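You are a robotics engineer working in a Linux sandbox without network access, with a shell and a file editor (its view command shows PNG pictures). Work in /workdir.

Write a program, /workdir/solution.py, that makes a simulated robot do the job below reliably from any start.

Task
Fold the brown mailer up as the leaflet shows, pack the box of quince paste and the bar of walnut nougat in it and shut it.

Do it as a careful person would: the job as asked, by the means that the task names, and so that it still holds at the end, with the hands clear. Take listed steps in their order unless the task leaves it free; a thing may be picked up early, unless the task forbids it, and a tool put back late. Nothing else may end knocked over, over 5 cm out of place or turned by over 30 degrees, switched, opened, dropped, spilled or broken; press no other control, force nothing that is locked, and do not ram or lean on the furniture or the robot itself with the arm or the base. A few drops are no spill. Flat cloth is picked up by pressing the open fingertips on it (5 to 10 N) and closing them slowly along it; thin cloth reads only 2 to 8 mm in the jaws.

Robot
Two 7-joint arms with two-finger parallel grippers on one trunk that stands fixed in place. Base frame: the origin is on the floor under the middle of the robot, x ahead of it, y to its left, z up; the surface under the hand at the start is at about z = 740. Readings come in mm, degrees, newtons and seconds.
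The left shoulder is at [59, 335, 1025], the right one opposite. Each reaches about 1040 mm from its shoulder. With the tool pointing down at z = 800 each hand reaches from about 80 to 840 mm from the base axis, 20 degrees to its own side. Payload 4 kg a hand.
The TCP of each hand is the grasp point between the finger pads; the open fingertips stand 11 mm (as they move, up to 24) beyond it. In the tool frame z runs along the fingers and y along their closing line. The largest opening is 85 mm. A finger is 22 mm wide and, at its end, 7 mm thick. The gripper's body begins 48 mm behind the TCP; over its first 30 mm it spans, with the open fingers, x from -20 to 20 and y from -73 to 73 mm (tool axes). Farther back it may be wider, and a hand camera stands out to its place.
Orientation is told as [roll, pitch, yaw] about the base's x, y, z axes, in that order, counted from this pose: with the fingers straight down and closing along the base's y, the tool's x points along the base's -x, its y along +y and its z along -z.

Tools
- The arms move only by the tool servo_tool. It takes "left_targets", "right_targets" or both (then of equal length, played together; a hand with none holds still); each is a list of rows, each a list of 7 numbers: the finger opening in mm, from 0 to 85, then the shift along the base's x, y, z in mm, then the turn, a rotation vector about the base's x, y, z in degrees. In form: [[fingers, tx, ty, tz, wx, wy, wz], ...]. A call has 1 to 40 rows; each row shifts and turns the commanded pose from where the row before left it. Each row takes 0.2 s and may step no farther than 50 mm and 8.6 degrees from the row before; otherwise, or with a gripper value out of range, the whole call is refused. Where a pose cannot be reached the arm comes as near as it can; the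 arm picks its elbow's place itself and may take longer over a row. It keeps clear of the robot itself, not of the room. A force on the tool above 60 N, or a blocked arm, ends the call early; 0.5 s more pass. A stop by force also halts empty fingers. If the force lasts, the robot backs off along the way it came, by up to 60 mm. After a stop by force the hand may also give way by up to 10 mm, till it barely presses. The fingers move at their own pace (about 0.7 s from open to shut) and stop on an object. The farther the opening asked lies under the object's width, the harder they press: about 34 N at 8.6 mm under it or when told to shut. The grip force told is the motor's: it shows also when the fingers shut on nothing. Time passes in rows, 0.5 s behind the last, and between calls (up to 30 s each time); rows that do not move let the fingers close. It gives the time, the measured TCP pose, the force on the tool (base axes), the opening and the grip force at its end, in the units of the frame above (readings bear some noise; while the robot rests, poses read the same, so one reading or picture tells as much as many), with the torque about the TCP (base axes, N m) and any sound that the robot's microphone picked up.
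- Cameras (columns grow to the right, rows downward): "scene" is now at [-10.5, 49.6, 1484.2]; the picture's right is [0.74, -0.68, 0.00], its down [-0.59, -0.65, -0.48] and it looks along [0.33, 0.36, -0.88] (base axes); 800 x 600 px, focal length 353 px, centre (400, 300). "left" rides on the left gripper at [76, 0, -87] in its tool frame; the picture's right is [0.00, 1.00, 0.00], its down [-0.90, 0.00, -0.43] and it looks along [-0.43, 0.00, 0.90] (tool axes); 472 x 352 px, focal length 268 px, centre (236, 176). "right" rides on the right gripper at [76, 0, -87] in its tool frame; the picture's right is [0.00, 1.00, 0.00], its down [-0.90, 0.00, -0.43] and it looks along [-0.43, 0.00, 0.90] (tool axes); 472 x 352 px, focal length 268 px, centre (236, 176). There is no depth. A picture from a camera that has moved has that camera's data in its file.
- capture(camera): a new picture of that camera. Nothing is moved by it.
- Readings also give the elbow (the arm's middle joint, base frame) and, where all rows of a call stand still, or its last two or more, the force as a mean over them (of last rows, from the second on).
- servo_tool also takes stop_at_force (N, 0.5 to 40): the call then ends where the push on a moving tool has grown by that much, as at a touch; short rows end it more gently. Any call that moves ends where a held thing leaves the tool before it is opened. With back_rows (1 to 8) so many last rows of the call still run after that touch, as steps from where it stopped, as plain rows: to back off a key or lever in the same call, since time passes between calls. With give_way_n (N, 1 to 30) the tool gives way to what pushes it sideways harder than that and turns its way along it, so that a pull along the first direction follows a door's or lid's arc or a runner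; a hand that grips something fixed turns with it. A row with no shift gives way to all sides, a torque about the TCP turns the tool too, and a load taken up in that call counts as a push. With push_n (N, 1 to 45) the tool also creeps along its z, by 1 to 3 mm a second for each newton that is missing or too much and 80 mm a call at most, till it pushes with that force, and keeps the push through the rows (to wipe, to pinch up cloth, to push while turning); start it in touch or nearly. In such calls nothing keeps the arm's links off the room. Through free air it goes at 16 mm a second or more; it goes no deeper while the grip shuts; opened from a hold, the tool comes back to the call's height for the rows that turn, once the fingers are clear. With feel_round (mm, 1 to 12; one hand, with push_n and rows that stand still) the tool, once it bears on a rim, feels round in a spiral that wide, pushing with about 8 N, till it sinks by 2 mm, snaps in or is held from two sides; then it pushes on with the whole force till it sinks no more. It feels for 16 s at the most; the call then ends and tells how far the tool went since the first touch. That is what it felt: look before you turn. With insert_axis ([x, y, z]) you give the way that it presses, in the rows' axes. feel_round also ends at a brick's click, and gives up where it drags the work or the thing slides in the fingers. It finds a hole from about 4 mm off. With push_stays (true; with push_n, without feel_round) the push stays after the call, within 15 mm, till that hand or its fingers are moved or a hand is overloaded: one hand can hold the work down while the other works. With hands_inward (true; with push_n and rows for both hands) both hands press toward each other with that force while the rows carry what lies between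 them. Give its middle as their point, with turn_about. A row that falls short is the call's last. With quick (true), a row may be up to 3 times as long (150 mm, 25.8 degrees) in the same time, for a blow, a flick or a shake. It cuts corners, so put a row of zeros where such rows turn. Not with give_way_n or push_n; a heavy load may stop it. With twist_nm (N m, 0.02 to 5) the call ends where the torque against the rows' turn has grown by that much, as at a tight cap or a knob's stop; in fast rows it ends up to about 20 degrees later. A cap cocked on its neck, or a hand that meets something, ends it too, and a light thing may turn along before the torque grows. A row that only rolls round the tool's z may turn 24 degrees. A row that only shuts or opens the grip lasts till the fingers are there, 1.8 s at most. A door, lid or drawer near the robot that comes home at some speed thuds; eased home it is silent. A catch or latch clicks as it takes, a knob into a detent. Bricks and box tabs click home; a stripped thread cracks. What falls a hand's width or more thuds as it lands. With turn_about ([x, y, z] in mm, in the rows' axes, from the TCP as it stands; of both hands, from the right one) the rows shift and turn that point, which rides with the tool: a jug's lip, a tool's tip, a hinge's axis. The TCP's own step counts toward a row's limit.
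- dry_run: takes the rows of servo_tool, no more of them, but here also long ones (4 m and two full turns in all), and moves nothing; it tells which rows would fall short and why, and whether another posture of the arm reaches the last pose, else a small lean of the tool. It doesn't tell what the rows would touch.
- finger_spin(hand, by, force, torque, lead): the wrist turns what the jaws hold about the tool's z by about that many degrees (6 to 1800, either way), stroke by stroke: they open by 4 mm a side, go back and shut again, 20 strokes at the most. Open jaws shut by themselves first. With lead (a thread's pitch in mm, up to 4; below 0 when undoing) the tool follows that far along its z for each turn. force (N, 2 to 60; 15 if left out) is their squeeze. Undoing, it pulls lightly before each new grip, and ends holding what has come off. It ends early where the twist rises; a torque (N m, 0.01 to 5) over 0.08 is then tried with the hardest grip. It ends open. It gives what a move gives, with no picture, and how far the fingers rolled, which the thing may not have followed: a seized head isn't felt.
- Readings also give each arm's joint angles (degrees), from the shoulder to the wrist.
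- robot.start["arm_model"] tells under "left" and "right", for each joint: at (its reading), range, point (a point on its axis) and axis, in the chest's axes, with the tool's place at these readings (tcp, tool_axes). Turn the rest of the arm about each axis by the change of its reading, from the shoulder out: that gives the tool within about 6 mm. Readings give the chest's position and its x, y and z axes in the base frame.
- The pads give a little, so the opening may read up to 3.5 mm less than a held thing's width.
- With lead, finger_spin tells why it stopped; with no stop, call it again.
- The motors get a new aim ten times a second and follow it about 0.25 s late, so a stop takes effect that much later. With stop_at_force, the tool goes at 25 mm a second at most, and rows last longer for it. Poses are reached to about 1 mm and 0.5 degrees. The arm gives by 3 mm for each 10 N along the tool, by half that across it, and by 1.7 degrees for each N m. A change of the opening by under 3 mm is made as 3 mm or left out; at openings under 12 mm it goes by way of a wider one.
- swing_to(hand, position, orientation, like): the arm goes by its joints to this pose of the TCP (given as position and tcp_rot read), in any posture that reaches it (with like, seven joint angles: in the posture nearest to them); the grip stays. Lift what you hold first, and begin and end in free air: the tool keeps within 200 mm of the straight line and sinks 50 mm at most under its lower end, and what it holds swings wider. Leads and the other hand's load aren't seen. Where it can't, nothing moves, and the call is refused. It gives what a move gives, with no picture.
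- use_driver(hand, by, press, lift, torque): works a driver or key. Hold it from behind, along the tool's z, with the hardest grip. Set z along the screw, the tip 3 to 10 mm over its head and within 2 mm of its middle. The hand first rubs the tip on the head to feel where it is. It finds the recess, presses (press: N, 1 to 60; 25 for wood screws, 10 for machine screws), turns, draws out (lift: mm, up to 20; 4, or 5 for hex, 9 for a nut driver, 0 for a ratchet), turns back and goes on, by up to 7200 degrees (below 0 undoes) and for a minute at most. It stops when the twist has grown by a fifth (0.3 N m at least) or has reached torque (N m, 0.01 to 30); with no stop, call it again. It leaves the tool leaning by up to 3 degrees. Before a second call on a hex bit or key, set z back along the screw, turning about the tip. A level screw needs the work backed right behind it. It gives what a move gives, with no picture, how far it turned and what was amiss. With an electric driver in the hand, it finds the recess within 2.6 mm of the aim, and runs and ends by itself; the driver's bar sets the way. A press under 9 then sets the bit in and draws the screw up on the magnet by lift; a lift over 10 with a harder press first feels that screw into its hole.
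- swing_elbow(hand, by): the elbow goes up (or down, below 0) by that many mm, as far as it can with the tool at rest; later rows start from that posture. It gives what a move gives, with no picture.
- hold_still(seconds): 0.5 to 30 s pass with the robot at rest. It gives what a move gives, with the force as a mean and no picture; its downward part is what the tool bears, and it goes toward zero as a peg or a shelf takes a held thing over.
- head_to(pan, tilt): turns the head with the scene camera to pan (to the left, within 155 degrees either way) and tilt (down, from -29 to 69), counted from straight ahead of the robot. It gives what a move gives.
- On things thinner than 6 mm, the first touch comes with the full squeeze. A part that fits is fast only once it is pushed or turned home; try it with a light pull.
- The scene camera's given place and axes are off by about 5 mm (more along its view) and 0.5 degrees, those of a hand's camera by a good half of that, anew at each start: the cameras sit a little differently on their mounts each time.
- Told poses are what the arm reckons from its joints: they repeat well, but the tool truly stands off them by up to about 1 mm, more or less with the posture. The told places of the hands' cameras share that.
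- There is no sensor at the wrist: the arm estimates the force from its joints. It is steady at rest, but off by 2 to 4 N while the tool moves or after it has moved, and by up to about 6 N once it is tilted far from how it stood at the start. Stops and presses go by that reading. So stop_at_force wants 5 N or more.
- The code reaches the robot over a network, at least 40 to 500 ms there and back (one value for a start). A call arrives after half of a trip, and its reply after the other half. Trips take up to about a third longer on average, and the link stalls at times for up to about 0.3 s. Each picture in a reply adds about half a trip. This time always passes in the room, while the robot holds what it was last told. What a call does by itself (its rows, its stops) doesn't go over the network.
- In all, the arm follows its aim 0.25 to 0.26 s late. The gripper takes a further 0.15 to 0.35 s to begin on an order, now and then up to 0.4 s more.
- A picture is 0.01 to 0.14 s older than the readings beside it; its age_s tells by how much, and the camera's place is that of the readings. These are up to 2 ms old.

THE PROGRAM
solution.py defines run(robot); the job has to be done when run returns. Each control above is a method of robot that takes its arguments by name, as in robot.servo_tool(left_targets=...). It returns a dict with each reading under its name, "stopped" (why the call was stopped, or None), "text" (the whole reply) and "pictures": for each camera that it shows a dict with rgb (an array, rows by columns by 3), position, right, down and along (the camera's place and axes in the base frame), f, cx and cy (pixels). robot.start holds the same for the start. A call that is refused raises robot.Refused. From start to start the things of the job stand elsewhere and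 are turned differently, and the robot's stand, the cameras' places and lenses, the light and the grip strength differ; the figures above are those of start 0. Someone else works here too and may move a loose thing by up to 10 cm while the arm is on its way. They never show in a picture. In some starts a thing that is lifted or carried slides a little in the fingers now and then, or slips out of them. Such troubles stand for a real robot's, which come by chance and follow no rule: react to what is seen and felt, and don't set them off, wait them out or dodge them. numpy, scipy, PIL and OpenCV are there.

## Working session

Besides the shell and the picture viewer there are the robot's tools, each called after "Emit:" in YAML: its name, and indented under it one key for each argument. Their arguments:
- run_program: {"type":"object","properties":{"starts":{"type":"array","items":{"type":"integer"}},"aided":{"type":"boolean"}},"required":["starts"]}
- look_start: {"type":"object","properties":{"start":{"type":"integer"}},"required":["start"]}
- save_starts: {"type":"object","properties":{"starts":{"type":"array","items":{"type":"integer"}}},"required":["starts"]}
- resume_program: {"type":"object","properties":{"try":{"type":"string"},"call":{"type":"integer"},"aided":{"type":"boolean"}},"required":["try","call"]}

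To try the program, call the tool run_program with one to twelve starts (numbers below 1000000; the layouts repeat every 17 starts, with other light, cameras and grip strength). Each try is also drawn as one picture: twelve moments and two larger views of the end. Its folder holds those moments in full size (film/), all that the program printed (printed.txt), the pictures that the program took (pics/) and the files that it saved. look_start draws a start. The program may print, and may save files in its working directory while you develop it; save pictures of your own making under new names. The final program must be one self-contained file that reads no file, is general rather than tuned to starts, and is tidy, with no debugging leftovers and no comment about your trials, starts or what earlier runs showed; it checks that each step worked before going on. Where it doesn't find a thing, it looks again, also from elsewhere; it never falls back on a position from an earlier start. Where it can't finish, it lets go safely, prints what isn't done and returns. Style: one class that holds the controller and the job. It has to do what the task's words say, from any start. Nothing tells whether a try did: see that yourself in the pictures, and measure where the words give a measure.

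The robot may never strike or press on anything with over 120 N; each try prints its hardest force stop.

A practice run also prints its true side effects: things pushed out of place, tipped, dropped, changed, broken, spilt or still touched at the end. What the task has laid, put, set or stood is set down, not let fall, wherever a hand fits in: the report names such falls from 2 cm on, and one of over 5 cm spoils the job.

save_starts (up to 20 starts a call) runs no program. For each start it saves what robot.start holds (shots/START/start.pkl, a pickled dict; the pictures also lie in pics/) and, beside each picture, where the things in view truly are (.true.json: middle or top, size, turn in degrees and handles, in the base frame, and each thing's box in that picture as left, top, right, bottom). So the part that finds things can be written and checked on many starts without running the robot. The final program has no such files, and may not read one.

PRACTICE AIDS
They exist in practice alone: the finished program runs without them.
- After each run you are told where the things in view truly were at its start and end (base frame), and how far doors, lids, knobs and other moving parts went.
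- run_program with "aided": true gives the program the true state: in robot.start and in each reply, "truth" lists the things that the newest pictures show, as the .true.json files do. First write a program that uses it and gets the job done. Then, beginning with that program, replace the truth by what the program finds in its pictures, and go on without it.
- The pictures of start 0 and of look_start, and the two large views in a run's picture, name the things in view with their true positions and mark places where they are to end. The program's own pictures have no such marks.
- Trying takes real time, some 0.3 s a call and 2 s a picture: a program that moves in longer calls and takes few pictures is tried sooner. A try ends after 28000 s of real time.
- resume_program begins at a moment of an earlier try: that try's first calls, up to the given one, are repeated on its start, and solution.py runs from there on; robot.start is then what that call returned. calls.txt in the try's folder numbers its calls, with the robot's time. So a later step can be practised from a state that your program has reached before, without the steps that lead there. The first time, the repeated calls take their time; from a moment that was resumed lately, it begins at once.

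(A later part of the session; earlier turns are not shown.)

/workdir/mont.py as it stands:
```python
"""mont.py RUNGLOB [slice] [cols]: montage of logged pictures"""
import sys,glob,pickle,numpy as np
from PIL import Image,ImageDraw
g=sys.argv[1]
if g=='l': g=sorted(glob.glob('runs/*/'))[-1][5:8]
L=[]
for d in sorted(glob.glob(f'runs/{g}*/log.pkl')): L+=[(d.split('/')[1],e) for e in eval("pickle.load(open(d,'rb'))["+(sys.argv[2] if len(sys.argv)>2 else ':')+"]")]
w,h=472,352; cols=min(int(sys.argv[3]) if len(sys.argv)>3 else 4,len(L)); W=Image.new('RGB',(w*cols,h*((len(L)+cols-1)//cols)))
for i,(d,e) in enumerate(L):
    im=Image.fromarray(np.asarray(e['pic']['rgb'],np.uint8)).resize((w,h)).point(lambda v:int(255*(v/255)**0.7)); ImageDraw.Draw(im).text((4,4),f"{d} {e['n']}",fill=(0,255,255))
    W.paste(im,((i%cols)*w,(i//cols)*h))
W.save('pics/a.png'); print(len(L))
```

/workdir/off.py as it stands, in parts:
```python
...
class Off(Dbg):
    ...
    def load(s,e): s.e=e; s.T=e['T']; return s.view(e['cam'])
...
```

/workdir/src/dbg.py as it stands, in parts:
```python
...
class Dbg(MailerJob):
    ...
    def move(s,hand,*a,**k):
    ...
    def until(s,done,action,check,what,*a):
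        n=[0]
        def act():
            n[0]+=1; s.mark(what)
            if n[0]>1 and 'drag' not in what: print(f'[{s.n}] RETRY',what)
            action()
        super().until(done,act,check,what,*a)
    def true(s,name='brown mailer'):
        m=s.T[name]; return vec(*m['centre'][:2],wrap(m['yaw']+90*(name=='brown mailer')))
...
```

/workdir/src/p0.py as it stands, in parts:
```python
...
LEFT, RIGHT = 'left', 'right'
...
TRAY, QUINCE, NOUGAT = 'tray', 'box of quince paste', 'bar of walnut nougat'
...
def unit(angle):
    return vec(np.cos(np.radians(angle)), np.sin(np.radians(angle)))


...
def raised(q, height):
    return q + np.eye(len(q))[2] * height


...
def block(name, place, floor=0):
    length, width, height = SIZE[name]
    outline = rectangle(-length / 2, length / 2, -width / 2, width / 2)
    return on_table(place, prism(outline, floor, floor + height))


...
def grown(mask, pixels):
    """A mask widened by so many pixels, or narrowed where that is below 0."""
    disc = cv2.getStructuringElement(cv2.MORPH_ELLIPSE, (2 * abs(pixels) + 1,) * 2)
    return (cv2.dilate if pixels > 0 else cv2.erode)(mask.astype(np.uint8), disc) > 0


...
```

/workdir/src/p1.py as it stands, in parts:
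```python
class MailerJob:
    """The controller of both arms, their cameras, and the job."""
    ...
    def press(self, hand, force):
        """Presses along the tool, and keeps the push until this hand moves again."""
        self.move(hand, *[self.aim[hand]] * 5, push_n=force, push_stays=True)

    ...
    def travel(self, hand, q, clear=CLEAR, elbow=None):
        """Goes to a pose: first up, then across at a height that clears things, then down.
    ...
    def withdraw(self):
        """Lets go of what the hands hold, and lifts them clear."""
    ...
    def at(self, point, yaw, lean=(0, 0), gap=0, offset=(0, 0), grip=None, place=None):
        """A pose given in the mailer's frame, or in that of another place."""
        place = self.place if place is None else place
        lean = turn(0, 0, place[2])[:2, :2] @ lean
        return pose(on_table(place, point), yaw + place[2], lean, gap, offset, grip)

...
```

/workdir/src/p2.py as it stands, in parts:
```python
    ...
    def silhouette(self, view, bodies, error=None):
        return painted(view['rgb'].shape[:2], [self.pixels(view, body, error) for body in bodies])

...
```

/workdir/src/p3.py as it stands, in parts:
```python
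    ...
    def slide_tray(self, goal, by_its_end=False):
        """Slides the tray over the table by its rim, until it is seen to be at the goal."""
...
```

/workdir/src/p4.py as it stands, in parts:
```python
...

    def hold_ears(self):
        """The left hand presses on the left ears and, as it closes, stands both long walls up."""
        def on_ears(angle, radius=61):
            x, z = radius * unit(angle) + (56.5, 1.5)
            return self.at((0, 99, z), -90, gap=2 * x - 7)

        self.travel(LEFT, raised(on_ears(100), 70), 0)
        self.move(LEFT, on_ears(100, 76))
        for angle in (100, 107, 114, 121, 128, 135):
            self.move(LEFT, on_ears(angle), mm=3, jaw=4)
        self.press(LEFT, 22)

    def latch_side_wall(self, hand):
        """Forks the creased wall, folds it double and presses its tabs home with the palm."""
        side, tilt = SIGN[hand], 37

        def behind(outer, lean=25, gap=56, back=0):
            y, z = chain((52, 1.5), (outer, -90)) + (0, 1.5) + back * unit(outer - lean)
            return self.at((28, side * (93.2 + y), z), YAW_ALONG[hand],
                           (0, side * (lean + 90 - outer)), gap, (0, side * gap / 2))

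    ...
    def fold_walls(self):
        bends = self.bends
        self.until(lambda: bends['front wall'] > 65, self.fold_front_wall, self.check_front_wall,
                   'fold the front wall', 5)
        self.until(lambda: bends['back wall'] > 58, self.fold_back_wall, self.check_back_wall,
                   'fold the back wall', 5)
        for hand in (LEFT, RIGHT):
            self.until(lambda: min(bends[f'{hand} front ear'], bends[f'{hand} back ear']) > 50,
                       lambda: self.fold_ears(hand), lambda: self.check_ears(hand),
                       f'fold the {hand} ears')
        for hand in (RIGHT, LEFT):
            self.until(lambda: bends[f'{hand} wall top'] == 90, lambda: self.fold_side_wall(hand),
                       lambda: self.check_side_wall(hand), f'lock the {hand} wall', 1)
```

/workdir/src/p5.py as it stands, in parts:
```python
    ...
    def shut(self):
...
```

```bash
cd /workdir && python - <<'E'
import re
p=open('src/p4.py').read()
old=p[p.index("    def hold_ears(self):"):p.index("    def latch_side_wall")]
new='''    def hold_ears(self):
        """The left hand presses on the left ears and, as it closes, stands both long walls up."""
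        def on_ears(angle, radius=61):
            x, z = radius * unit(angle) + (56.5, 1.5)
            gap = min(2 * x - 7, x + 85 - widest)
            return self.at((x - gap / 2 - 3.5, 99, z), -90, gap=gap)

        first = min(self.bends['back wall'] + 30, 100)  # just behind the back ear's corner
        widest = 56.5 + 76 * unit(first)[0]
        self.travel(LEFT, raised(on_ears(first, 76), 60), 0)
        self.move(LEFT, on_ears(first, 76))
        self.move(LEFT, on_ears(first + 7, 64), mm=3, jaw=4)
        for angle in np.linspace(first + 14, 135, 5):
            self.move(LEFT, on_ears(angle), mm=3, jaw=4)
        self.press(LEFT, 22)

'''
p=p.replace(old,new).replace("f'lock the {hand} wall', 1)","f'lock the {hand} wall')")
open('src/p4.py','w').write(p)
open('src/p6.py','w').write('''    # ------------------------------------------------------------------ the whole job

    def push_box_to(self, y):
        """Pushes the shut box to the left, with both fingers flat on its right wall."""
        def beside(shift):
            return self.at((0, shift - 104, 25), -270, gap=85)

        way = y - self.place[1]
        self.travel(LEFT, raised(beside(-20), 90), 170)
        if not self.move(LEFT, beside(-20), mm=5, stop_at_force=8):
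            raise RuntimeError('a finger landed on something')
        self.move(LEFT, beside(0), mm=5)
        self.move(LEFT, beside(way), mm=15)
        self.move(LEFT, beside(way - 20), raised(beside(way - 20), 90))
        self.place[:2] += way * unit(self.place[2] + 90)

    def tidy_up(self):
        """Puts the tray back where it stood, with the box out of its way."""
        if self.tray_home is not None:
            clear = block(TRAY, self.tray_home)[:, 1].max() + 160
            self.until(lambda: self.place[1] > clear - 15, lambda: self.push_box_to(clear),
                       self.check_lid, 'push the box aside')
            self.slide_tray(self.tray_home)

    def work(self):
        stages = [('make room for the blank', self.make_room),
                  ('fold up the walls', self.fold_walls),
                  ('pack the sweets', self.pack),
                  ('shut the mailer', self.shut),
                  ('put the tray back', self.tidy_up)]
        try:
            while stages:
                stages[0][1]()
                del stages[0]
            print('The mailer is folded up, packed and shut.')
        except (RuntimeError, self.robot.Refused) as failure:
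            print(f'Giving up: {failure}. Not done: {", ".join(what for what, _ in stages)}.')
        with suppress(RuntimeError, self.robot.Refused):
            self.withdraw()


def run(robot):
    MailerJob(robot).work()
''')
E
cat > ex/all.py <<'E'
def job(c):
    c.work()
E
./mk all; tail -c 300 src/p5.py
```

```text
fold the {hand} wing')
        self.until(lambda: bends['tuck flap'] > 35, self.fold_tuck_flap, self.check_tuck_flap,
                   'fold the tuck flap')
        self.until(lambda: bends['lid'] > 80 and bends['tuck flap'] > 75, self.shut_lid,
                   self.check_lid, 'shut the lid')
```

Emit:
run_program:
  starts: [45,1]
  aided: true

```text
start 45: the program ran to its end; ended at 949 s after 303 calls; force stops 0; side effects: gift tray was pushed out of place; picture: runs/084_start45/film.png
truly, at the start (base frame, mm): brown mailer middle [404.0, 635.0, 741.0], turned -120.0 degrees; box of quince paste middle [386.0, 152.0, 753.0], turned 49.0 degrees; brown mailer inside top [408.0, 633.0, 743.0], turned -120.0 degrees; bar of walnut nougat middle [457.0, 253.0, 753.0], turned 60.0 degrees; brown mailer back wall middle [481.0, 590.0, 741.0], turned to -0.0 degrees (shut 90.0, open 0.0); walnut sweets tray middle [425.0, 208.0, 746.0], turned -35.0 degrees; brown mailer lid middle [557.0, 545.0, 741.0], turned to -0.0 degrees (shut 90.0, open 0.0); brown mailer right back ear middle [422.0, 491.0, 741.0], turned to 0.0 degrees (shut 90.0, open 0.0); brown mailer left back ear middle [538.0, 690.0, 741.0], turned to 0.0 degrees (shut 90.0, open 0.0); brown mailer right outer wall middle [341.0, 526.0, 741.0], turned to -0.0 degrees (shut 90.0, open 0.0); brown mailer right lid wing middle [503.0, 454.0, 741.0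], turned to 0.0 degrees (shut 90.0, open 0.0); brown mailer left outer wall middle [468.0, 743.0, 741.0], turned to -0.0 degrees (shut 90.0, open 0.0); brown mailer left lid wing middle [610.0, 637.0, 741.0], turned to 0.0 degrees (shut 90.0, open 0.0); brown mailer front wall middle [328.0, 679.0, 741.0], turned to 0.0 degrees (shut 90.0, open 0.0); brown mailer right wall top middle [322.0, 495.0, 741.0], turned to 0.0 degrees (shut 90.0, open 0.0); brown mailer left wall top middle [486.0, 774.0, 741.0], turned to 0.0 degrees (shut 90.0, open 0.0)
truly, at the end (base frame, mm): brown mailer middle [499.0, 240.0, 741.0], turned -90.0 degrees; box of quince paste middle [529.0, 247.0, 752.0], turned -89.0 degrees; brown mailer inside top [503.0, 240.0, 743.0], turned -90.0 degrees; bar of walnut nougat middle [475.0, 220.0, 752.0], turned -89.0 degrees; mailer leaflet middle [830.0, 641.0, 873.0], turned -84.0 degrees; brown mailer left lid wing middle [578.0, 347.0, 857.0], turned to -1.4 degrees (shut 90.0, open 0.0); brown mailer left back ear middle [530.0, 331.0, 773.0], turned to 89.5 degrees (shut 90.0, open 0.0); brown mailer left wall top middle [499.0, 331.0, 806.0], turned to 93.0 degrees (shut 90.0, open 0.0); brown mailer left outer wall middle [499.0, 334.0, 774.0], turned to 89.6 degrees (shut 90.0, open 0.0); brown mailer left inner wall middle [499.0, 327.0, 774.0], turned to 86.3 degrees (shut 90.0, open 0.0); brown mailer tuck flap middle [611.0, 241.0, 934.0], turned to 1.1 degrees (shut 90.0, open 0.0); brown mailer left front ear middle [467.0, 330.0, 773.0], turned to 89.5 degrees (shut 90.0, open 0.0); brown mailer lid middle [578.0, 241.0, 857.0], turned to -22.3 degrees (shut 90.0, open 0.0); brown mailer back wall middle [556.0, 241.0, 774.0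], turned to 89.1 degrees (shut 90.0, open 0.0)
truly, parts that move: brown mailer back wall turns from 90 (shut) to 0 (open) degrees: -0 at the start, -0 to 143.6 on the way, 89.1 at the end; brown mailer lid turns from 90 (shut) to 0 (open) degrees: -0 at the start, -52.8 to 45.1 on the way, -22.3 at the end; brown mailer right back ear turns from 90 (shut) to 0 (open) degrees: 0 at the start, -17.8 to 152.1 on the way, 89.5 at the end; brown mailer left back ear turns from 90 (shut) to 0 (open) degrees: 0 at the start, -17.8 to 148 on the way, 89.5 at the end; brown mailer right outer wall turns from 90 (shut) to 0 (open) degrees: -0 at the start, -0 to 92.7 on the way, 89.6 at the end; brown mailer right lid wing turns from 90 (shut) to 0 (open) degrees: 0 at the start, -0.5 to 0 on the way, -0.5 at the end; brown mailer left outer wall turns from 90 (shut) to 0 (open) degrees: -0 at the start, -0 to 90.4 on the way, 89.6 at the end; brown mailer left lid wing turns from 90 (shut) to 0 (open) degrees: 0 at the start, -5.3 to 5.7 on the way, -1.4 at the end
[10] spots | d(-1,3,-0) (252.9,-73.5,405.9,245.0,0.0)
[46] calibrated | d(0.4,0.5,0.1) (-2.0,-3.2,4.6,-0.1,-0.0,-0.0)
[56] slipped | d(1,1,0) F8
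[72] check | d(1.0,0.3,-0.9) F82 lfe-27 SEEN F83 lfe-21
[107] check | d(0.6,-0.2,-0.3) B69 F82 L-16 T1 SEEN B68 L-14 F83 T-0
[128] check | d(0.6,-1.1,-0.1) B62 F78 lbe79 lfe85 L-18 SEEN lbe78 lfe78 F79 B62 L-17
[149] check | d(0.5,1.9,-0.5) B62 F72 rbe79 rfe83 L-21 SEEN rbe78 rfe77 F74 B62 L-20
[204] check | d(-0.4,1.7,0.1) L-21 T1 SEEN L-25 T3
[249] check | d(-0.3,1.8,-0.1) L-21 T1 SEEN L-23 T4
[267] quince paste err(-0.0,-2.1,-0.0) at(-125,-233,13) tilt0
[281] check | d(0.4,1.8,-0.0) L-21 SEEN L-23
[281] quince paste err(-1.8,1.2,-0.1) at(29,8,12) tilt0
[286] walnut nougat err(2.5,-0.8,0.0) at(-1,-233,13) tilt0
[297] check | d(0.2,1.2,-0.5) L-22 SEEN L-25
[297] walnut nougat err(259.5,464.9,-3.1) at(-24,-19,12) tilt0
[297] RETRY pack the bar of walnut nougat
[297] SWING REFUSED l(-2.4,-20.4,280.7) F(-1,-1,-1) g85.2/0 | d(0,1,-0) lT93(-27,44,-84,83,44,91,37)
[298] take:1101 l(203.6,377.4,127.7) F(-0,-2,-1) g85.2/0 | d(0,1,-0) lT93 lI86 !!Noneleft hand out of reach, approached as far as the arm can: row 20 (row 20: joint 4 at its end (1 is at the shoulder); short by 5.0 mm and 1.0 degrees)
A try to pack the bar of walnut nougat broke off: the left hand did not end at [735. 685. 844.]
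[300] withdraw:348 l(202.0,376.5,140.9) F(-1,-2,-1) g85.2/0 | d(0,1,-0) lT93 lI86 !!Noneleft hand out of reach, approached as far as the arm can: row 1 (row 1: joint 4 at its end (1 is at the shoulder); short by 24.0 mm and 0.0 degrees)
Giving up: the left hand did not end at [ 699.  618. 1010.]. Not done: pack the sweets, shut the mailer, put the tray back.
[302] withdraw:348 l(200.7,376.0,153.2) F(-1,-0,-0) g85.2/0 | d(0,1,-0) lT93 lI86 !!Noneleft hand out of reach, approached as far as the arm can: row 1 (row 1: joint 4 at its end (1 is at the shoulder); short by 32.0 mm and 0.0 degrees)

start 1: the program ran to its end; ended at 1297 s after 474 calls; force stops 0; side effects: gift tray was pushed out of place; gift quince was dropped, not set down; box of quince paste was let fall 26 cm into its place; picture: runs/084_start1/film.png
truly, at the start (base frame, mm): brown mailer middle [425.0, 613.0, 741.0], turned -60.0 degrees; box of quince paste middle [432.0, 239.0, 753.0], turned -55.0 degrees; brown mailer inside top [428.0, 615.0, 743.0], turned -60.0 degrees; bar of walnut nougat middle [512.0, 144.0, 753.0], turned -44.0 degrees; walnut sweets tray middle [476.0, 187.0, 746.0], turned -139.0 degrees; brown mailer front wall middle [348.0, 569.0, 741.0], turned to 0.0 degrees (shut 90.0, open 0.0); brown mailer back wall middle [502.0, 657.0, 741.0], turned to -0.0 degrees (shut 90.0, open 0.0); brown mailer right outer wall middle [487.0, 503.0, 741.0], turned to -0.0 degrees (shut 90.0, open 0.0); brown mailer right front ear middle [406.0, 469.0, 741.0], turned to -0.0 degrees (shut 90.0, open 0.0); brown mailer left outer wall middle [362.0, 722.0, 741.0], turned to -0.0 degrees (shut 90.0, open 0.0); brown mailer right back ear middle [558.0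, 556.0, 741.0], turned to 0.0 degrees (shut 90.0, open 0.0); brown mailer right wall top middle [505.0, 472.0, 741.0], turned to 0.0 degrees (shut 90.0, open 0.0); brown mailer left front ear middle [291.0, 669.0, 741.0], turned to -0.0 degrees (shut 90.0, open 0.0); brown mailer left back ear middle [444.0, 756.0, 741.0], turned to 0.0 degrees (shut 90.0, open 0.0); brown mailer left wall top middle [344.0, 753.0, 741.0], turned to 0.0 degrees (shut 90.0, open 0.0); brown mailer right inner wall middle [523.0, 442.0, 741.0], turned to 0.0 degrees (shut 90.0, open 0.0)
truly, at the end (base frame, mm): brown mailer middle [493.0, 243.0, 741.0], turned -90.0 degrees; box of quince paste middle [397.0, 41.0, 753.0], turned -21.0 degrees; brown mailer inside top [497.0, 243.0, 743.0], turned -90.0 degrees; bar of walnut nougat middle [497.0, 18.0, 753.0], turned 4.0 degrees; brown mailer right lid wing middle [576.0, 137.0, 855.0], turned to -0.4 degrees (shut 90.0, open 0.0); brown mailer right wall top middle [493.0, 153.0, 807.0], turned to 89.4 degrees (shut 90.0, open 0.0); walnut sweets tray middle [441.0, 19.0, 746.0], turned -90.0 degrees; brown mailer right outer wall middle [493.0, 149.0, 774.0], turned to 89.6 degrees (shut 90.0, open 0.0); brown mailer tuck flap middle [615.0, 243.0, 930.0], turned to 1.1 degrees (shut 90.0, open 0.0); brown mailer lid middle [576.0, 243.0, 855.0], turned to -26.6 degrees (shut 90.0, open 0.0); brown mailer front wall middle [436.0, 243.0, 774.0], turned to 89.2 degrees (shut 90.0, open 0.0); brown mailer back wall middle [550.0, 243.0, 774.0], turned to 89.0 degrees (shut 90.0, open 0.0); brown mailer left wall top middle [493.0, 333.0, 806.0], turned to 92.8 degrees (shut 90.0, open 0.0); brown mailer left lid wing middle [577.0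, 349.0, 855.0], turned to -1.3 degrees (shut 90.0, open 0.0); brown mailer left inner wall middle [493.0, 329.0, 774.0], turned to 86.5 degrees (shut 90.0, open 0.0)
truly, parts that move: brown mailer front wall turns from 90 (shut) to 0 (open) degrees: 0 at the start, 0 to 145.8 on the way, 89.2 at the end; brown mailer back wall turns from 90 (shut) to 0 (open) degrees: -0 at the start, -0 to 142.3 on the way, 89 at the end; brown mailer right outer wall turns from 90 (shut) to 0 (open) degrees: -0 at the start, -0 to 94.2 on the way, 89.6 at the end; brown mailer right front ear turns from 90 (shut) to 0 (open) degrees: -0 at the start, -23 to 160.2 on the way, 89.5 at the end; brown mailer left outer wall turns from 90 (shut) to 0 (open) degrees: -0 at the start, -0 to 90.4 on the way, 89.6 at the end; brown mailer right back ear turns from 90 (shut) to 0 (open) degrees: 0 at the start, -14.8 to 150.8 on the way, 89.5 at the end; brown mailer right wall top turns from 90 (shut) to 0 (open) degrees: 0 at the start, 0 to 91.4 on the way, 89.4 at the end; brown mailer left front ear turns from 90 (shut) to 0 (open) degrees: -0 at the start, -23 to 156.5 on the way, 89.5 at the end
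 lfe0 SEEN F-2 lfe5
[152] RETRY fold the front wall
[162] slipped | d(1,-1,-0) 
[166] slipped | d(3,-2,-0) 
[170] slipped | d(3,-2,-0) 
[174] slipped | d(4,-2,-0) 
A try to fold the front wall broke off: its edge slips off the finger
[185] check | d(-0.1,-0.7,0.1) F1 lfe0 SEEN F-2 lfe6
[185] RETRY fold the front wall
[195] slipped | d(1,-2,0) F6
[211] check | d(-0.3,-1.5,0.4) F77 lfe-9 SEEN F79 lfe-5
[246] check | d(-0.8,-1.7,0.2) B67 F77 L-16 T1 SEEN B69 L-17 F80 T1
[267] check | d(-1.5,-0.4,-0.0) B62 F68 lbe76 lfe82 L-18 SEEN lbe76 lfe78 F70 B63 L-19
[288] check | d(-1.4,2.0,-0.2) B62 F68 rbe77 rfe81 L-21 SEEN rbe76 rfe76 F71 B63 L-21
[340] check | d(-3.3,2.4,0.0) L-27 T1 SEEN L-29 T1
[385] check | d(-2.8,0.9,0.5) L-27 T1 SEEN L-26 T0
[403] quince paste err(2.1,-0.7,0.1) at(-123,-223,13) tilt0
A try to pack the box of quince paste broke off: it is not in the jaws
[411] check | d(-2.2,1.0,0.4) L-27 SEEN L-27
[414] quince paste err(1.9,0.7,0.8) at(-97,-202,13) tilt0
[414] RETRY pack the box of quince paste
[417] quince paste err(1.5,-1.2,0.8) at(-97,-202,13) tilt0
A try to pack the box of quince paste broke off: a finger landed on something
[423] check | d(-2.9,0.9,0.5) L-27 SEEN L-27
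[426] quince paste err(1.4,0.6,0.4) at(-97,-202,13) tilt0
[426] RETRY pack the box of quince paste
[429] quince paste err(1.6,-1.1,0.4) at(-97,-202,13) tilt0
A try to pack the box of quince paste broke off: a finger landed on something
[435] check | d(-3.2,0.8,0.4) L-27 SEEN L-27
[438] quince paste err(1.0,0.7,0.6) at(-98,-202,13) tilt0
[438] RETRY pack the box of quince paste
[441] quince paste err(1.5,-1.2,0.7) at(-98,-202,13) tilt0
A try to pack the box of quince paste broke off: a finger landed on something
[447] check | d(-3.0,1.0,0.4) L-27 SEEN L-27
[450] quince paste err(1.6,0.7,0.3) at(-98,-202,13) tilt0
[450] RETRY pack the box of quince paste
[453] quince paste err(1.5,-1.1,0.9) at(-98,-202,13) tilt0
A try to pack the box of quince paste broke off: a finger landed on something
[459] check | d(-2.7,0.8,0.4) L-27 SEEN L-27
[462] quince paste err(1.6,0.5,0.5) at(-97,-202,13) tilt0
[462] RETRY pack the box of quince paste
[465] quince paste err(1.6,-1.2,0.6) at(-97,-202,13) tilt0
A try to pack the box of quince paste broke off: a finger landed on something
[471] check | d(-2.8,0.9,0.4) L-27 SEEN L-27
[474] quince paste err(1.5,0.7,0.7) at(-97,-202,13) tilt0
Giving up: could not pack the box of quince paste. Not done: pack the sweets, shut the mailer, put the tray back.
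```

```bash
cd /workdir; ls runs | tail -3; awk -F'[][]' '$2>=263 && $2<=297' runs/084_start45/moves.txt | cut -c1-150 | grep -v "look:"; echo; awk -F'[][]' '$2>=400 && $2<=422' runs/084_start1/moves.txt | cut -c1-200 | grep -v "look:"
```

```text
083_start45
084_start1
084_start45
[264] ---- pack the box of quince paste
[265] swing l(-125.0,-233.9,273.6) F(1,0,-1) g84.8/0 | d(-0,2,-0) lT93(6,37,-71,84,35,84,18)
[266] take:1101 l(-125.3,-233.1,104.1) F(1,-1,-2) g84.8/0 | d(-0,2,-0) 
[267] quince paste err(-0.0,-2.1,-0.0) at(-125,-233,13) tilt0
[268] take:1109 l(-124.9,-235.0,79.3) F(1,1,-1) g84.8/0 | d(-0,2,-0) 
[269] take:1110 l(-125.4,-234.8,9.3) F(1,-1,-1) g84.8/0 | d(-0,2,-0) lI86
[271] take:1112 l(-125.1,-234.8,9.2) F(1,-1,0) g73.2/9 | d(-0,2,-0) lI86
[271] take:1112 l(-125.1,-234.8,9.2) F(1,-1,0) g73.2/9 | d(-0,2,-0) lI86
[272] take:1114 l(-124.5,-234.7,39.3) F(0,-3,-3) g73.2/8 | d(-0,2,-0) lI86
[273] put_in:1142 l(-19.1,-170.2,91.9) F(2,-1,-2) g73.2/8 | d(-0,2,-0) lT93
[274] put_in:1145 l(27.8,8.4,34.2) F(-1,-1,-2) g73.2/8 | d(-0,2,-0) lT93 lI86
[275] set_down:1128 l(29.0,8.1,7.4) F(1,-0,0) g73.2/8 | d(1,2,-0) lT93 lI86 !!stopped in row 17 (left hand): the force on the tool changed by as much 
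[276] set_down:1131 l(28.4,7.4,7.8) F(2,-1,0) g84.0/0 | d(1,2,-0) lT93 lI86
[277] set_down:1132 l(28.4,8.9,97.9) F(1,0,-2) g84.0/0 | d(1,2,-0) lT93 lI86
[279] swing l(-0.3,-20.1,276.3) F(-1,-1,-2) g84.0/0 | d(1,2,-0) lT93(-26,38,-73,83,36,86,44)
[281] check | d(0.4,1.8,-0.0) L-21 SEEN L-23
[281] quince paste err(-1.8,1.2,-0.1) at(29,8,12) tilt0
[282] swing l(-39.3,-233.7,279.5) F(-0,-1,-1) g84.0/0 | d(0,2,-0) lT93(10,40,-59,69,34,88,-64)
[284] ---- pack the bar of walnut nougat
[285] take:1101 l(-0.4,-234.4,104.7) F(-0,-1,-2) g84.0/0 | d(0,2,-0) lT93
[286] walnut nougat err(2.5,-0.8,0.0) at(-1,-233,13) tilt0
[287] take:1109 l(1.5,-234.1,78.9) F(-1,-1,-2) g52.0/0 | d(0,2,-0) lT93
[288] take:1110 l(2.0,-234.1,9.3) F(-0,-4,-2) g52.0/0 | d(0,2,-0) lI86
[289] take:1112 l(2.0,-234.0,9.0) F(-0,-3,-2) g31.2/10 | d(0,2,-0) lI86
[290] take:1114 l(1.6,-234.0,40.0) F(-0,-2,-1) g31.2/10 | d(0,2,-0) lI86
[291] put_in:1142 l(-20.5,-169.5,91.8) F(1,-1,-3) g31.2/10 | d(0,2,-0) lT93
[292] put_in:1145 l(-22.8,-21.4,34.4) F(1,-1,-2) g31.2/10 | d(0,2,-0) lT93 lI86
[293] set_down:1128 l(-22.5,-21.7,11.9) F(1,-1,-1) g31.2/10 | d(0,2,-0) lT93 lI86 !!stopped in row 14 (left hand): the force on the tool changed by as
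[294] set_down:1131 l(-22.8,-21.8,12.3) F(1,-2,1) g40.8/0 | d(2,1,-0) lT93 lI86
[295] set_down:1132 l(-22.5,-21.0,101.9) F(1,-1,-1) g40.8/0 | d(2,1,-0) lT93 lI86
[297] check | d(0.2,1.2,-0.5) L-22 SEEN L-25
[297] walnut nougat err(259.5,464.9,-3.1) at(-24,-19,12) tilt0
[297] ---- pack the bar of walnut nougat
[297] SWING REFUSED l(-2.4,-20.4,280.7) F(-1,-1,-1) g85.2/0 | d(0,1,-0) lT93(-27,44,-84,83,44,91,37)

[400] ---- pack the box of quince paste
[401] swing l(-121.4,-222.6,273.9) F(-1,-0,0) g85.2/0 | d(-3,1,1) lT93(3,36,-72,86,35,83,20)
[402] take:1101 l(-121.0,-221.7,104.1) F(1,-1,1) g85.2/0 | d(-3,1,1) 
[403] quince paste err(2.1,-0.7,0.1) at(-123,-223,13) tilt0
[404] take:1109 l(-120.3,-224.3,79.8) F(1,1,-0) g85.2/0 | d(-3,1,1) lT93
[405] take:1110 l(-120.8,-224.1,9.6) F(1,-1,1) g85.2/0 | d(-3,1,1) lI86
[406] take:1112 l(-120.8,-224.1,10.1) F(1,-1,2) g74.4/4 | d(-3,1,1) lI86
[407] take:1114 l(-120.7,-223.5,39.8) F(-0,0,-2) g74.4/4 | d(-3,1,1) lI86
[408] withdraw:345 l(-120.7,-223.7,43.3) F(1,-1,-2) g74.4/4 | d(-3,1,1) lI86
[409] withdraw:348 l(-121.0,-224.3,270.3) F(-1,-0,-0) g74.4/4 | d(-3,1,1) lT93
[411] check | d(-2.2,1.0,0.4) L-27 SEEN L-27
[412] swing l(-104.0,-223.0,279.4) F(-0,0,0) g85.2/0 | d(-2,1,0) lT93(5,36,-68,82,33,84,-72)
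[414] quince paste err(1.9,0.7,0.8) at(-97,-202,13) tilt0
[414] ---- pack the box of quince paste
[415] swing l(-95.1,-200.9,273.5) F(2,1,-3) g85.2/0 | d(-2,1,0) lT93(-1,39,-76,85,38,86,36)
[416] take:1101 l(-95.0,-200.6,103.8) F(1,0,-0) g85.2/0 | d(-2,1,0) 
[417] quince paste err(1.5,-1.2,0.8) at(-97,-202,13) tilt0
[418] take:1109 l(-95.2,-203.5,79.6) F(1,-0,0) g85.2/0 | d(-2,1,0) lT93
[419] take:1110 l(-95.1,-203.1,17.6) F(-1,1,4) g85.6/0 | d(-2,1,0) lI86 !!stopped in row 14 (left hand): the force on the tool changed by as much as was asked; the 
[420] withdraw:345 l(-95.4,-203.0,19.7) F(1,0,1) g85.2/0 | d(-2,1,0) lI86
[421] withdraw:348 l(-95.3,-202.5,270.7) F(-0,-0,0) g85.2/0 | d(-2,1,0) lT93
```

```bash
cd /workdir && awk -F'[][]' '$2>=46 && $2<=211' runs/084_start1/moves.txt | cut -c1-120 | grep -v "look:\|swing\|park_right\|withdraw" | head -70; python mont.py 084_start45 -7: 4
```

```text
[53] calibrated | d(-0.2,0.1,-0.2) (3.1,-0.5,0.3,-0.4,-0.0,0.5)
[53] ---- fold the front wall
[55] pin:779 l(41.8,-30.0,14.1) F(-1,-3,-0) g0.0/18 | d(-0,0,-0) 
[56] pin:780 l(42.1,-30.3,3.9) F(1,-2,0) g0.0/18 | d(-0,0,-0) 
[57] pin:782 l(42.3,-30.4,2.4) F(2,3,42) g0.0/12 | d(-0,0,-0) 
[59] fold_front_wall:824 r(-128.6,-30.1,100.0) F(-0,-1,2) g0.0/18 | d(-0,0,-0) 
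[60] lift_edge:798 r(-131.1,-29.7,10.1) F(1,1,1) g0.0/18 | d(-0,0,-0) 
[61] lift_edge:800 r(-131.6,-30.3,-2.1) F(1,3,1) g0.0/18 | d(-0,0,-0) 
[62] lift_edge:804 r(-129.4,-30.7,-3.0) F(-25,-3,8) g0.0/17 | d(-0,0,-0) 
[62] edge | d(-0,0,-0) (-2.1,71.0,22.9)
[63] lift_edge:809 r(-100.8,-29.4,37.6) F(1,2,-0) g0.0/18 | d(-0,0,-0) 
[63] slipped | d(-0,0,-0) 
[64] lift_edge:798 r(-131.2,-29.7,10.0) F(-0,-1,2) g0.0/18 | d(-0,0,-0) 
[65] lift_edge:800 r(-131.1,-29.5,-3.2) F(-1,-0,2) g0.0/19 | d(-0,0,-0) 
[66] lift_edge:804 r(-129.5,-29.6,-3.0) F(-27,-8,12) g0.0/18 | d(-0,0,-0) 
[66] edge | d(-0,0,-0) (-3.2,71.0,23.0)
[67] lift_edge:809 r(-100.5,-28.4,37.0) F(0,1,0) g0.0/18 | d(-0,0,-0) 
[67] slipped | d(-0,0,-0) 
[68] lift_edge:798 r(-131.3,-28.2,10.3) F(-1,1,1) g0.0/18 | d(-0,0,-0) 
[69] lift_edge:800 r(-131.3,-28.8,-2.8) F(-1,1,2) g0.0/18 | d(-0,0,-0) 
[70] lift_edge:804 r(-129.4,-29.0,-2.6) F(-28,-7,12) g0.0/18 | d(-0,0,-0) 
[70] edge | d(-0,0,-0) (-2.8,71.0,22.9)
[71] lift_edge:809 r(-101.2,-28.6,36.4) F(-1,-1,-1) g0.0/18 | d(-0,0,-0) 
[71] slipped | d(-0,0,-0) 
[72] lift_edge:798 r(-131.4,-29.0,8.6) F(-1,0,-0) g0.0/18 | d(-0,0,-0) 
[73] lift_edge:800 r(-131.7,-28.5,-3.6) F(-0,1,0) g0.0/17 | d(-0,0,-0) 
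[74] lift_edge:804 r(-129.5,-28.3,-3.9) F(-26,-6,12) g0.0/18 | d(-0,0,-0) 
[74] edge | d(-0,0,-0) (-3.6,71.0,23.0)
[75] lift_edge:809 r(-101.0,-28.1,35.3) F(-0,1,-0) g0.0/18 | d(-0,0,-0) 
[75] slipped | d(-0,0,-0) 
[86] check | d(-0.3,-1.0,-0.1) F0 lfe0 SEEN F-2 lfe3
[86] ---- fold the front wall
[88] pin:779 l(41.4,-29.1,15.3) F(2,-1,2) g0.0/17 | d(-0,-1,-0) 
[89] pin:780 l(42.1,-30.0,5.2) F(1,-1,1) g0.0/18 | d(-0,-1,-0) 
[90] pin:782 l(41.3,-29.5,2.3) F(1,3,41) g0.0/12 | d(-0,-1,-0) 
[92] fold_front_wall:824 r(-128.0,-29.8,99.8) F(-1,1,1) g0.0/18 | d(0,-1,-0) 
[93] lift_edge:798 r(-131.5,-30.3,9.5) F(-1,0,2) g0.0/18 | d(0,-1,-0) 
[94] lift_edge:800 r(-131.3,-30.5,-2.2) F(-0,0,0) g0.0/18 | d(0,-1,-0) 
[95] lift_edge:804 r(-126.6,-29.9,-2.8) F(-24,-6,7) g0.0/18 | d(0,-1,-0) 
[95] edge | d(0,-1,-0) (-2.2,70.1,20.1)
[96] lift_edge:809 r(-99.3,-29.5,37.8) F(-1,2,1) g0.0/18 | d(3,-1,-0) 
[96] slipped | d(3,-1,-0) 
[97] lift_edge:798 r(-131.1,-29.1,10.7) F(-2,0,-0) g0.0/18 | d(3,-1,-0) 
[98] lift_edge:800 r(-131.7,-29.6,-1.9) F(-1,0,1) g0.0/18 | d(3,-1,-0) 
[99] lift_edge:804 r(-126.7,-29.0,-2.1) F(-25,-4,8) g0.0/18 | d(3,-1,-0) 
[99] edge | d(3,-1,-0) (-1.9,70.2,20.2)
[100] lift_edge:809 r(-100.1,-28.2,37.9) F(-0,2,0) g0.0/18 | d(3,-2,-0) 
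[100] slipped | d(3,-2,-0) 
[101] lift_edge:798 r(-130.6,-29.3,10.2) F(-2,0,1) g0.0/18 | d(3,-2,-0) 
[102] lift_edge:800 r(-130.3,-28.9,-3.2) F(-1,1,1) g0.0/18 | d(3,-2,-0) 
[103] lift_edge:804 r(-126.7,-28.3,-2.9) F(-26,-5,12) g0.0/18 | d(3,-2,-0) 
[103] edge | d(3,-2,-0) (-3.2,70.2,20.2)
[104] lift_edge:809 r(-99.0,-28.4,35.8) F(-2,1,-1) g0.0/18 | d(4,-2,-0) 
[104] slipped | d(4,-2,-0) 
[105] lift_edge:798 r(-131.2,-27.8,10.7) F(-1,1,-0) g0.0/18 | d(4,-2,-0) 
[106] lift_edge:800 r(-130.7,-27.7,-2.1) F(-1,-0,-1) g0.0/18 | d(4,-2,-0) 
[107] lift_edge:804 r(-126.8,-28.0,-2.9) F(-25,-6,7) g0.0/18 | d(4,-2,-0) 
[107] edge | d(4,-2,-0) (-2.1,70.3,20.3)
[108] lift_edge:809 r(-99.2,-27.8,37.5) F(-1,1,-0) g0.0/17 | d(5,-2,-0) 
[108] slipped | d(5,-2,-0) 
[119] check | d(0.4,-0.8,0.4) F1 lfe0 SEEN F-1 lfe4
[119] ---- fold the front wall
[121] pin:779 l(41.8,-30.0,15.0) F(-0,-2,-1) g0.0/18 | d(0,-1,0) 
[122] pin:780 l(41.6,-29.0,4.9) F(-2,-0,-1) g0.0/18 | d(0,-1,0) 
[123] pin:782 l(42.1,-29.2,2.4) F(2,5,42) g0.0/12 | d(0,-1,0) 
[125] fold_front_wall:824 r(-128.6,-30.0,99.2) F(-1,-0,1) g0.0/18 | d(-0,-1,0) 
[126] lift_edge:798 r(-130.5,-29.3,10.6) F(0,1,0) g0.0/18 | d(-0,-2,0) 
[127] lift_edge:800 r(-130.5,-30.0,-2.0) F(1,1,1) g0.0/18 | d(-0,-2,0) 
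[128] lift_edge:804 r(-129.1,-29.4,-1.9) F(-25,-5,9) g0.0/18 | d(-0,-2,0) 
[128] edge | d(-0,-2,0) (-2.0,71.0,22.6)
7
```

```bash
cd /workdir && head -12 runs/084_start1/printed.txt; awk -F'[][]' '$2<=46' runs/084_start1/moves.txt | grep "blank\|edge\|spots" | cut -c1-150; awk -F'[][]' '$2>=186 && $2<=203' runs/084_start1/moves.txt | cut -c1-120; cat off.py | head -50; cat w6.py | head -40
```

```text
[10] spots | d(4,-3,0) (224.8,-65.6,377.8,245.0,0.0)
[53] calibrated | d(-0.2,0.1,-0.2) (3.1,-0.5,0.3,-0.4,-0.0,0.5)
[63] slipped | d(-0,0,-0) 
[67] slipped | d(-0,0,-0) 
[71] slipped | d(-0,0,-0) 
[75] slipped | d(-0,0,-0) 
A try to fold the front wall broke off: its edge slips off the finger
[86] check | d(-0.3,-1.0,-0.1) F0 lfe0 SEEN F-2 lfe3
[86] RETRY fold the front wall
[96] slipped | d(3,-1,-0) 
[100] slipped | d(3,-2,-0) 
[104] slipped | d(4,-2,-0) 
[10] blank | d(4,-3,0) 
[10] spots | d(4,-3,0) (224.8,-65.6,377.8,245.0,0.0)
[20] ---- drag the blank
[28] blank | d(4,-3,-0) 
[28] ---- drag the blank
[36] blank | d(4,-3,-0) 
[36] ---- drag the blank
[44] blank | d(4,-3,-1) 
[186] swing l(45.4,-30.6,292.3) F(-0,0,-1) g85.2/0 | d(-0,-1,0) (-20,36,-65,80,23,96,-130)
[187] pin:779 l(41.5,-30.4,14.7) F(-0,-0,0) g0.0/14 | d(-0,-1,0) 
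[188] pin:780 l(41.9,-29.5,4.3) F(2,0,1) g0.0/14 | d(-0,-1,0) 
[189] pin:782 l(42.5,-29.4,2.3) F(3,4,40) g0.0/12 | d(-0,-1,0) 
[190] swing r(-128.0,-30.3,308.9) F(-1,0,-1) g0.0/18 | d(-1,-1,0) (64,40,-21,46,13,96,97)
[191] fold_front_wall:824 r(-128.9,-29.5,100.6) F(-1,2,1) g0.0/18 | d(-1,-1,0) 
[192] lift_edge:798 r(-132.4,-29.4,10.2) F(0,-0,2) g0.0/18 | d(-1,-1,0) 
[193] lift_edge:800 r(-131.1,-29.6,-1.9) F(-2,-1,3) g0.0/18 | d(-1,-1,0) 
[194] lift_edge:804 r(-127.4,-29.3,-2.3) F(-25,-6,10) g0.0/18 | d(-1,-1,0) 
[194] edge | d(-1,-1,0) (-1.9,70.9,20.9)
[195] lift_edge:809 r(-100.9,-29.5,38.1) F(-2,1,0) g0.0/18 | d(1,-2,0) F6
[195] slipped | d(1,-2,0) F6
[196] lift_edge:798 r(-132.3,-29.4,10.1) F(-0,2,-0) g0.0/18 | d(1,-2,0) F6
[197] lift_edge:800 r(-131.8,-29.9,-2.0) F(-1,1,-1) g0.0/18 | d(1,-2,0) F6
[198] lift_edge:804 r(-127.4,-29.6,-3.2) F(-23,-3,5) g0.0/18 | d(1,-2,0) F6
[198] edge | d(1,-2,0) F6(-2.0,70.9,20.9)
[199] lift_edge:809 r(-106.3,-29.7,35.7) F(-7,2,-0) g0.0/12 | d(2,-2,0) F38
[200] fold_front_wall:827 r(-129.0,-29.9,3.7) F(-0,0,-0) g0.0/18 | d(8,-2,0) F15
[201] fold_front_wall:828 r(-77.2,-29.8,49.2) F(-5,0,2) g0.0/12 | d(8,-2,0) F65
[202] fold_front_wall:830 r(-20.3,-29.4,31.5) F(-3,0,6) g0.0/12 | d(8,-2,0) F135
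[203] fold_front_wall:832 r(-15.0,-29.4,25.4) F(-7,-5,18) g0.0/12 | d(8,-2,0) F146 rfe-23 lfe-23
"""offline harness"""
import pickle,glob,sys,time,numpy as np
exec(''.join(open(f).read() for f in sorted(glob.glob('src/p[0-9].py'))+['src/dbg.py']))
class Off(Dbg):
    def __init__(s): s.camera_error=np.zeros(6); s.place=np.zeros(3); s.bends=dict.fromkeys(FLAPS,0.); s.notes=[]
    def call(s,control,**kw): return {'pictures':{s.e['cam']:s.e['pic']}}
    def load(s,e): s.e=e; s.T=e['T']; return s.view(e['cam'])
    def note(s,*a): s.notes.append(a[1])
def err(p,t,per=360): return 'None' if p is None else ff((*(p-t)[:2],wrap(p[2]-t[2],per)),1)
from off import *
L=pickle.load(open(glob.glob('runs/077*/log.pkl')[0],'rb'))
class O(Off):
    def look(s,*a): return s.view('left')
    def note(s,*a): pass
for e in L[-5:]:
  for d in ((0,0,0),(4,-3,1),(-5,4,-1)):
    c=O(); v=c.load(e); c.camera_error=e['err']; c.place=c.true()+d
    tb={k:e['T']['brown mailer '+k]['now'] for k in FLAPS}
    t=time.time()
    if e['n']<100:
        c.check_mailer({'front wall':range(0,100,8)},['left front ear','right front ear'])
    else:
        c.bends.update({'front wall':81,'left front ear':-22,'right front ear':-22})
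        c.check_mailer({'back wall':range(0,100,8),'lid':range(-20,40,10)},['front wall','tuck flap'])
    print(e['n'],err(c.place,c.true()),' '.join(f'{SHORT[k]}{c.bends[k]:.0f}/{tb[k]:.0f}' for k in FLAPS if abs(tb[k])>2 or abs(c.bends[k])>2),f'{time.time()-t:.1f}s')
```

View /workdir/pics/a.png

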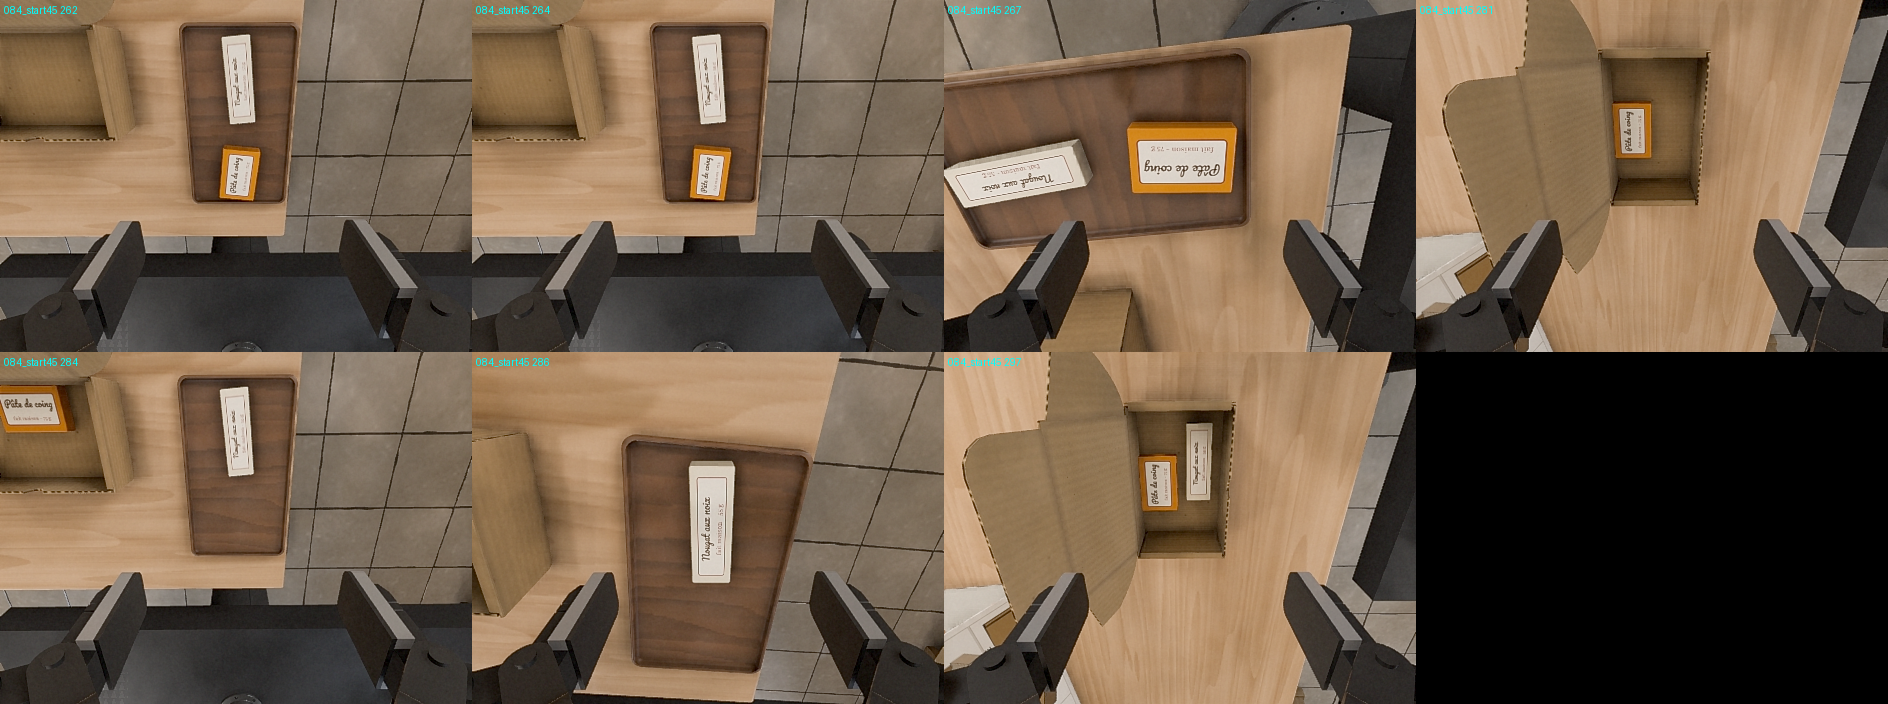

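```bash
cd /workdir && cat > w7.py <<'E'
from off import *
c=Off()
for run,ns in (('084_start45',(262,281,297)),('084_start1',(400,403,411))):
  L=pickle.load(open(f'runs/{run}/log.pkl','rb'))
  for e in L:
    if e['n'] in ns:
        v=c.load(e); c.camera_error=e['err']; out=f"{run} {e['n']}"
        for name in (NOUGAT,QUINCE):
            t=c.true(name); m=c.silhouette(v,[block(name,t,4)[1::2]])>0.99; m=grown(m,-2)
            if m.sum()>50: out+=f' {name[7:13]} red{np.percentile(v["colour"][0][m],(10,50,90)).round(2)} yel{np.percentile(v["colour"][1][m],(10,50,90)).round(2)} light{np.percentile(v["colour"][2][m],(10,50,90)).round(2)}'
        print(out)
        if e['n']==262:
            for nm,(r0,r1,c0,c1) in dict(floor=(50,200,330,460),pad=(240,270,108,114)).items(): print(nm,np.percentile(v['colour'][:,r0:r1,c0:c1].reshape(3,-1),(10,50,90),axis=1).T.round(2).tolist())
E
python w7.py; python - <<'E'
from PIL import Image
import glob
W=Image.new('RGB',(320*6,240*3))
for n in range(17): W.paste(Image.open(f'/workdir/shots/{n}/pics/000_scene.png').resize((320,240)),(n%6*320,n//6*240))
W.save('/workdir/pics/b.png')
E
python mont.py 084_start1 0:8 4
```

```text
084_start45 262 walnut red[-0.27 -0.24 -0.21] yel[-0.33 -0.31 -0.28] light[0.3  0.47 0.53] quince red[-0.27 -0.21  0.29] yel[-0.33 -0.29  1.42] light[-0.14  0.36  0.52]
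floor [[-0.17, -0.14, -0.12], [-0.2, -0.17, -0.13], [-0.52, -0.41, -0.27]]
pad [[-0.23, -0.22, -0.14], [-0.32, -0.3, -0.2], [-1.65, -0.28, -0.09]]
084_start45 281 quince red[-0.22 -0.15  0.39] yel[-0.27 -0.22  1.45] light[-0.69  0.08  0.32]
084_start45 297 walnut red[-0.21 -0.17 -0.13] yel[-0.27 -0.21 -0.13] light[-0.15  0.17  0.32] quince red[-0.22 -0.15  0.38] yel[-0.27 -0.22  1.43] light[-0.69  0.1   0.33]
084_start1 400 walnut red[-0.27 -0.24 -0.2 ] yel[-0.37 -0.35 -0.31] light[0.28 0.5  0.56] quince red[-0.26 -0.19  0.31] yel[-0.36 -0.31  1.47] light[-0.19  0.35  0.54]
084_start1 403 walnut red[-0.28 -0.25 -0.19] yel[-0.39 -0.37 -0.32] light[0.3  0.63 0.69] quince red[-0.27 -0.19  0.33] yel[-0.38 -0.35  2.62] light[-0.19  0.33  0.62]
084_start1 411
8
```

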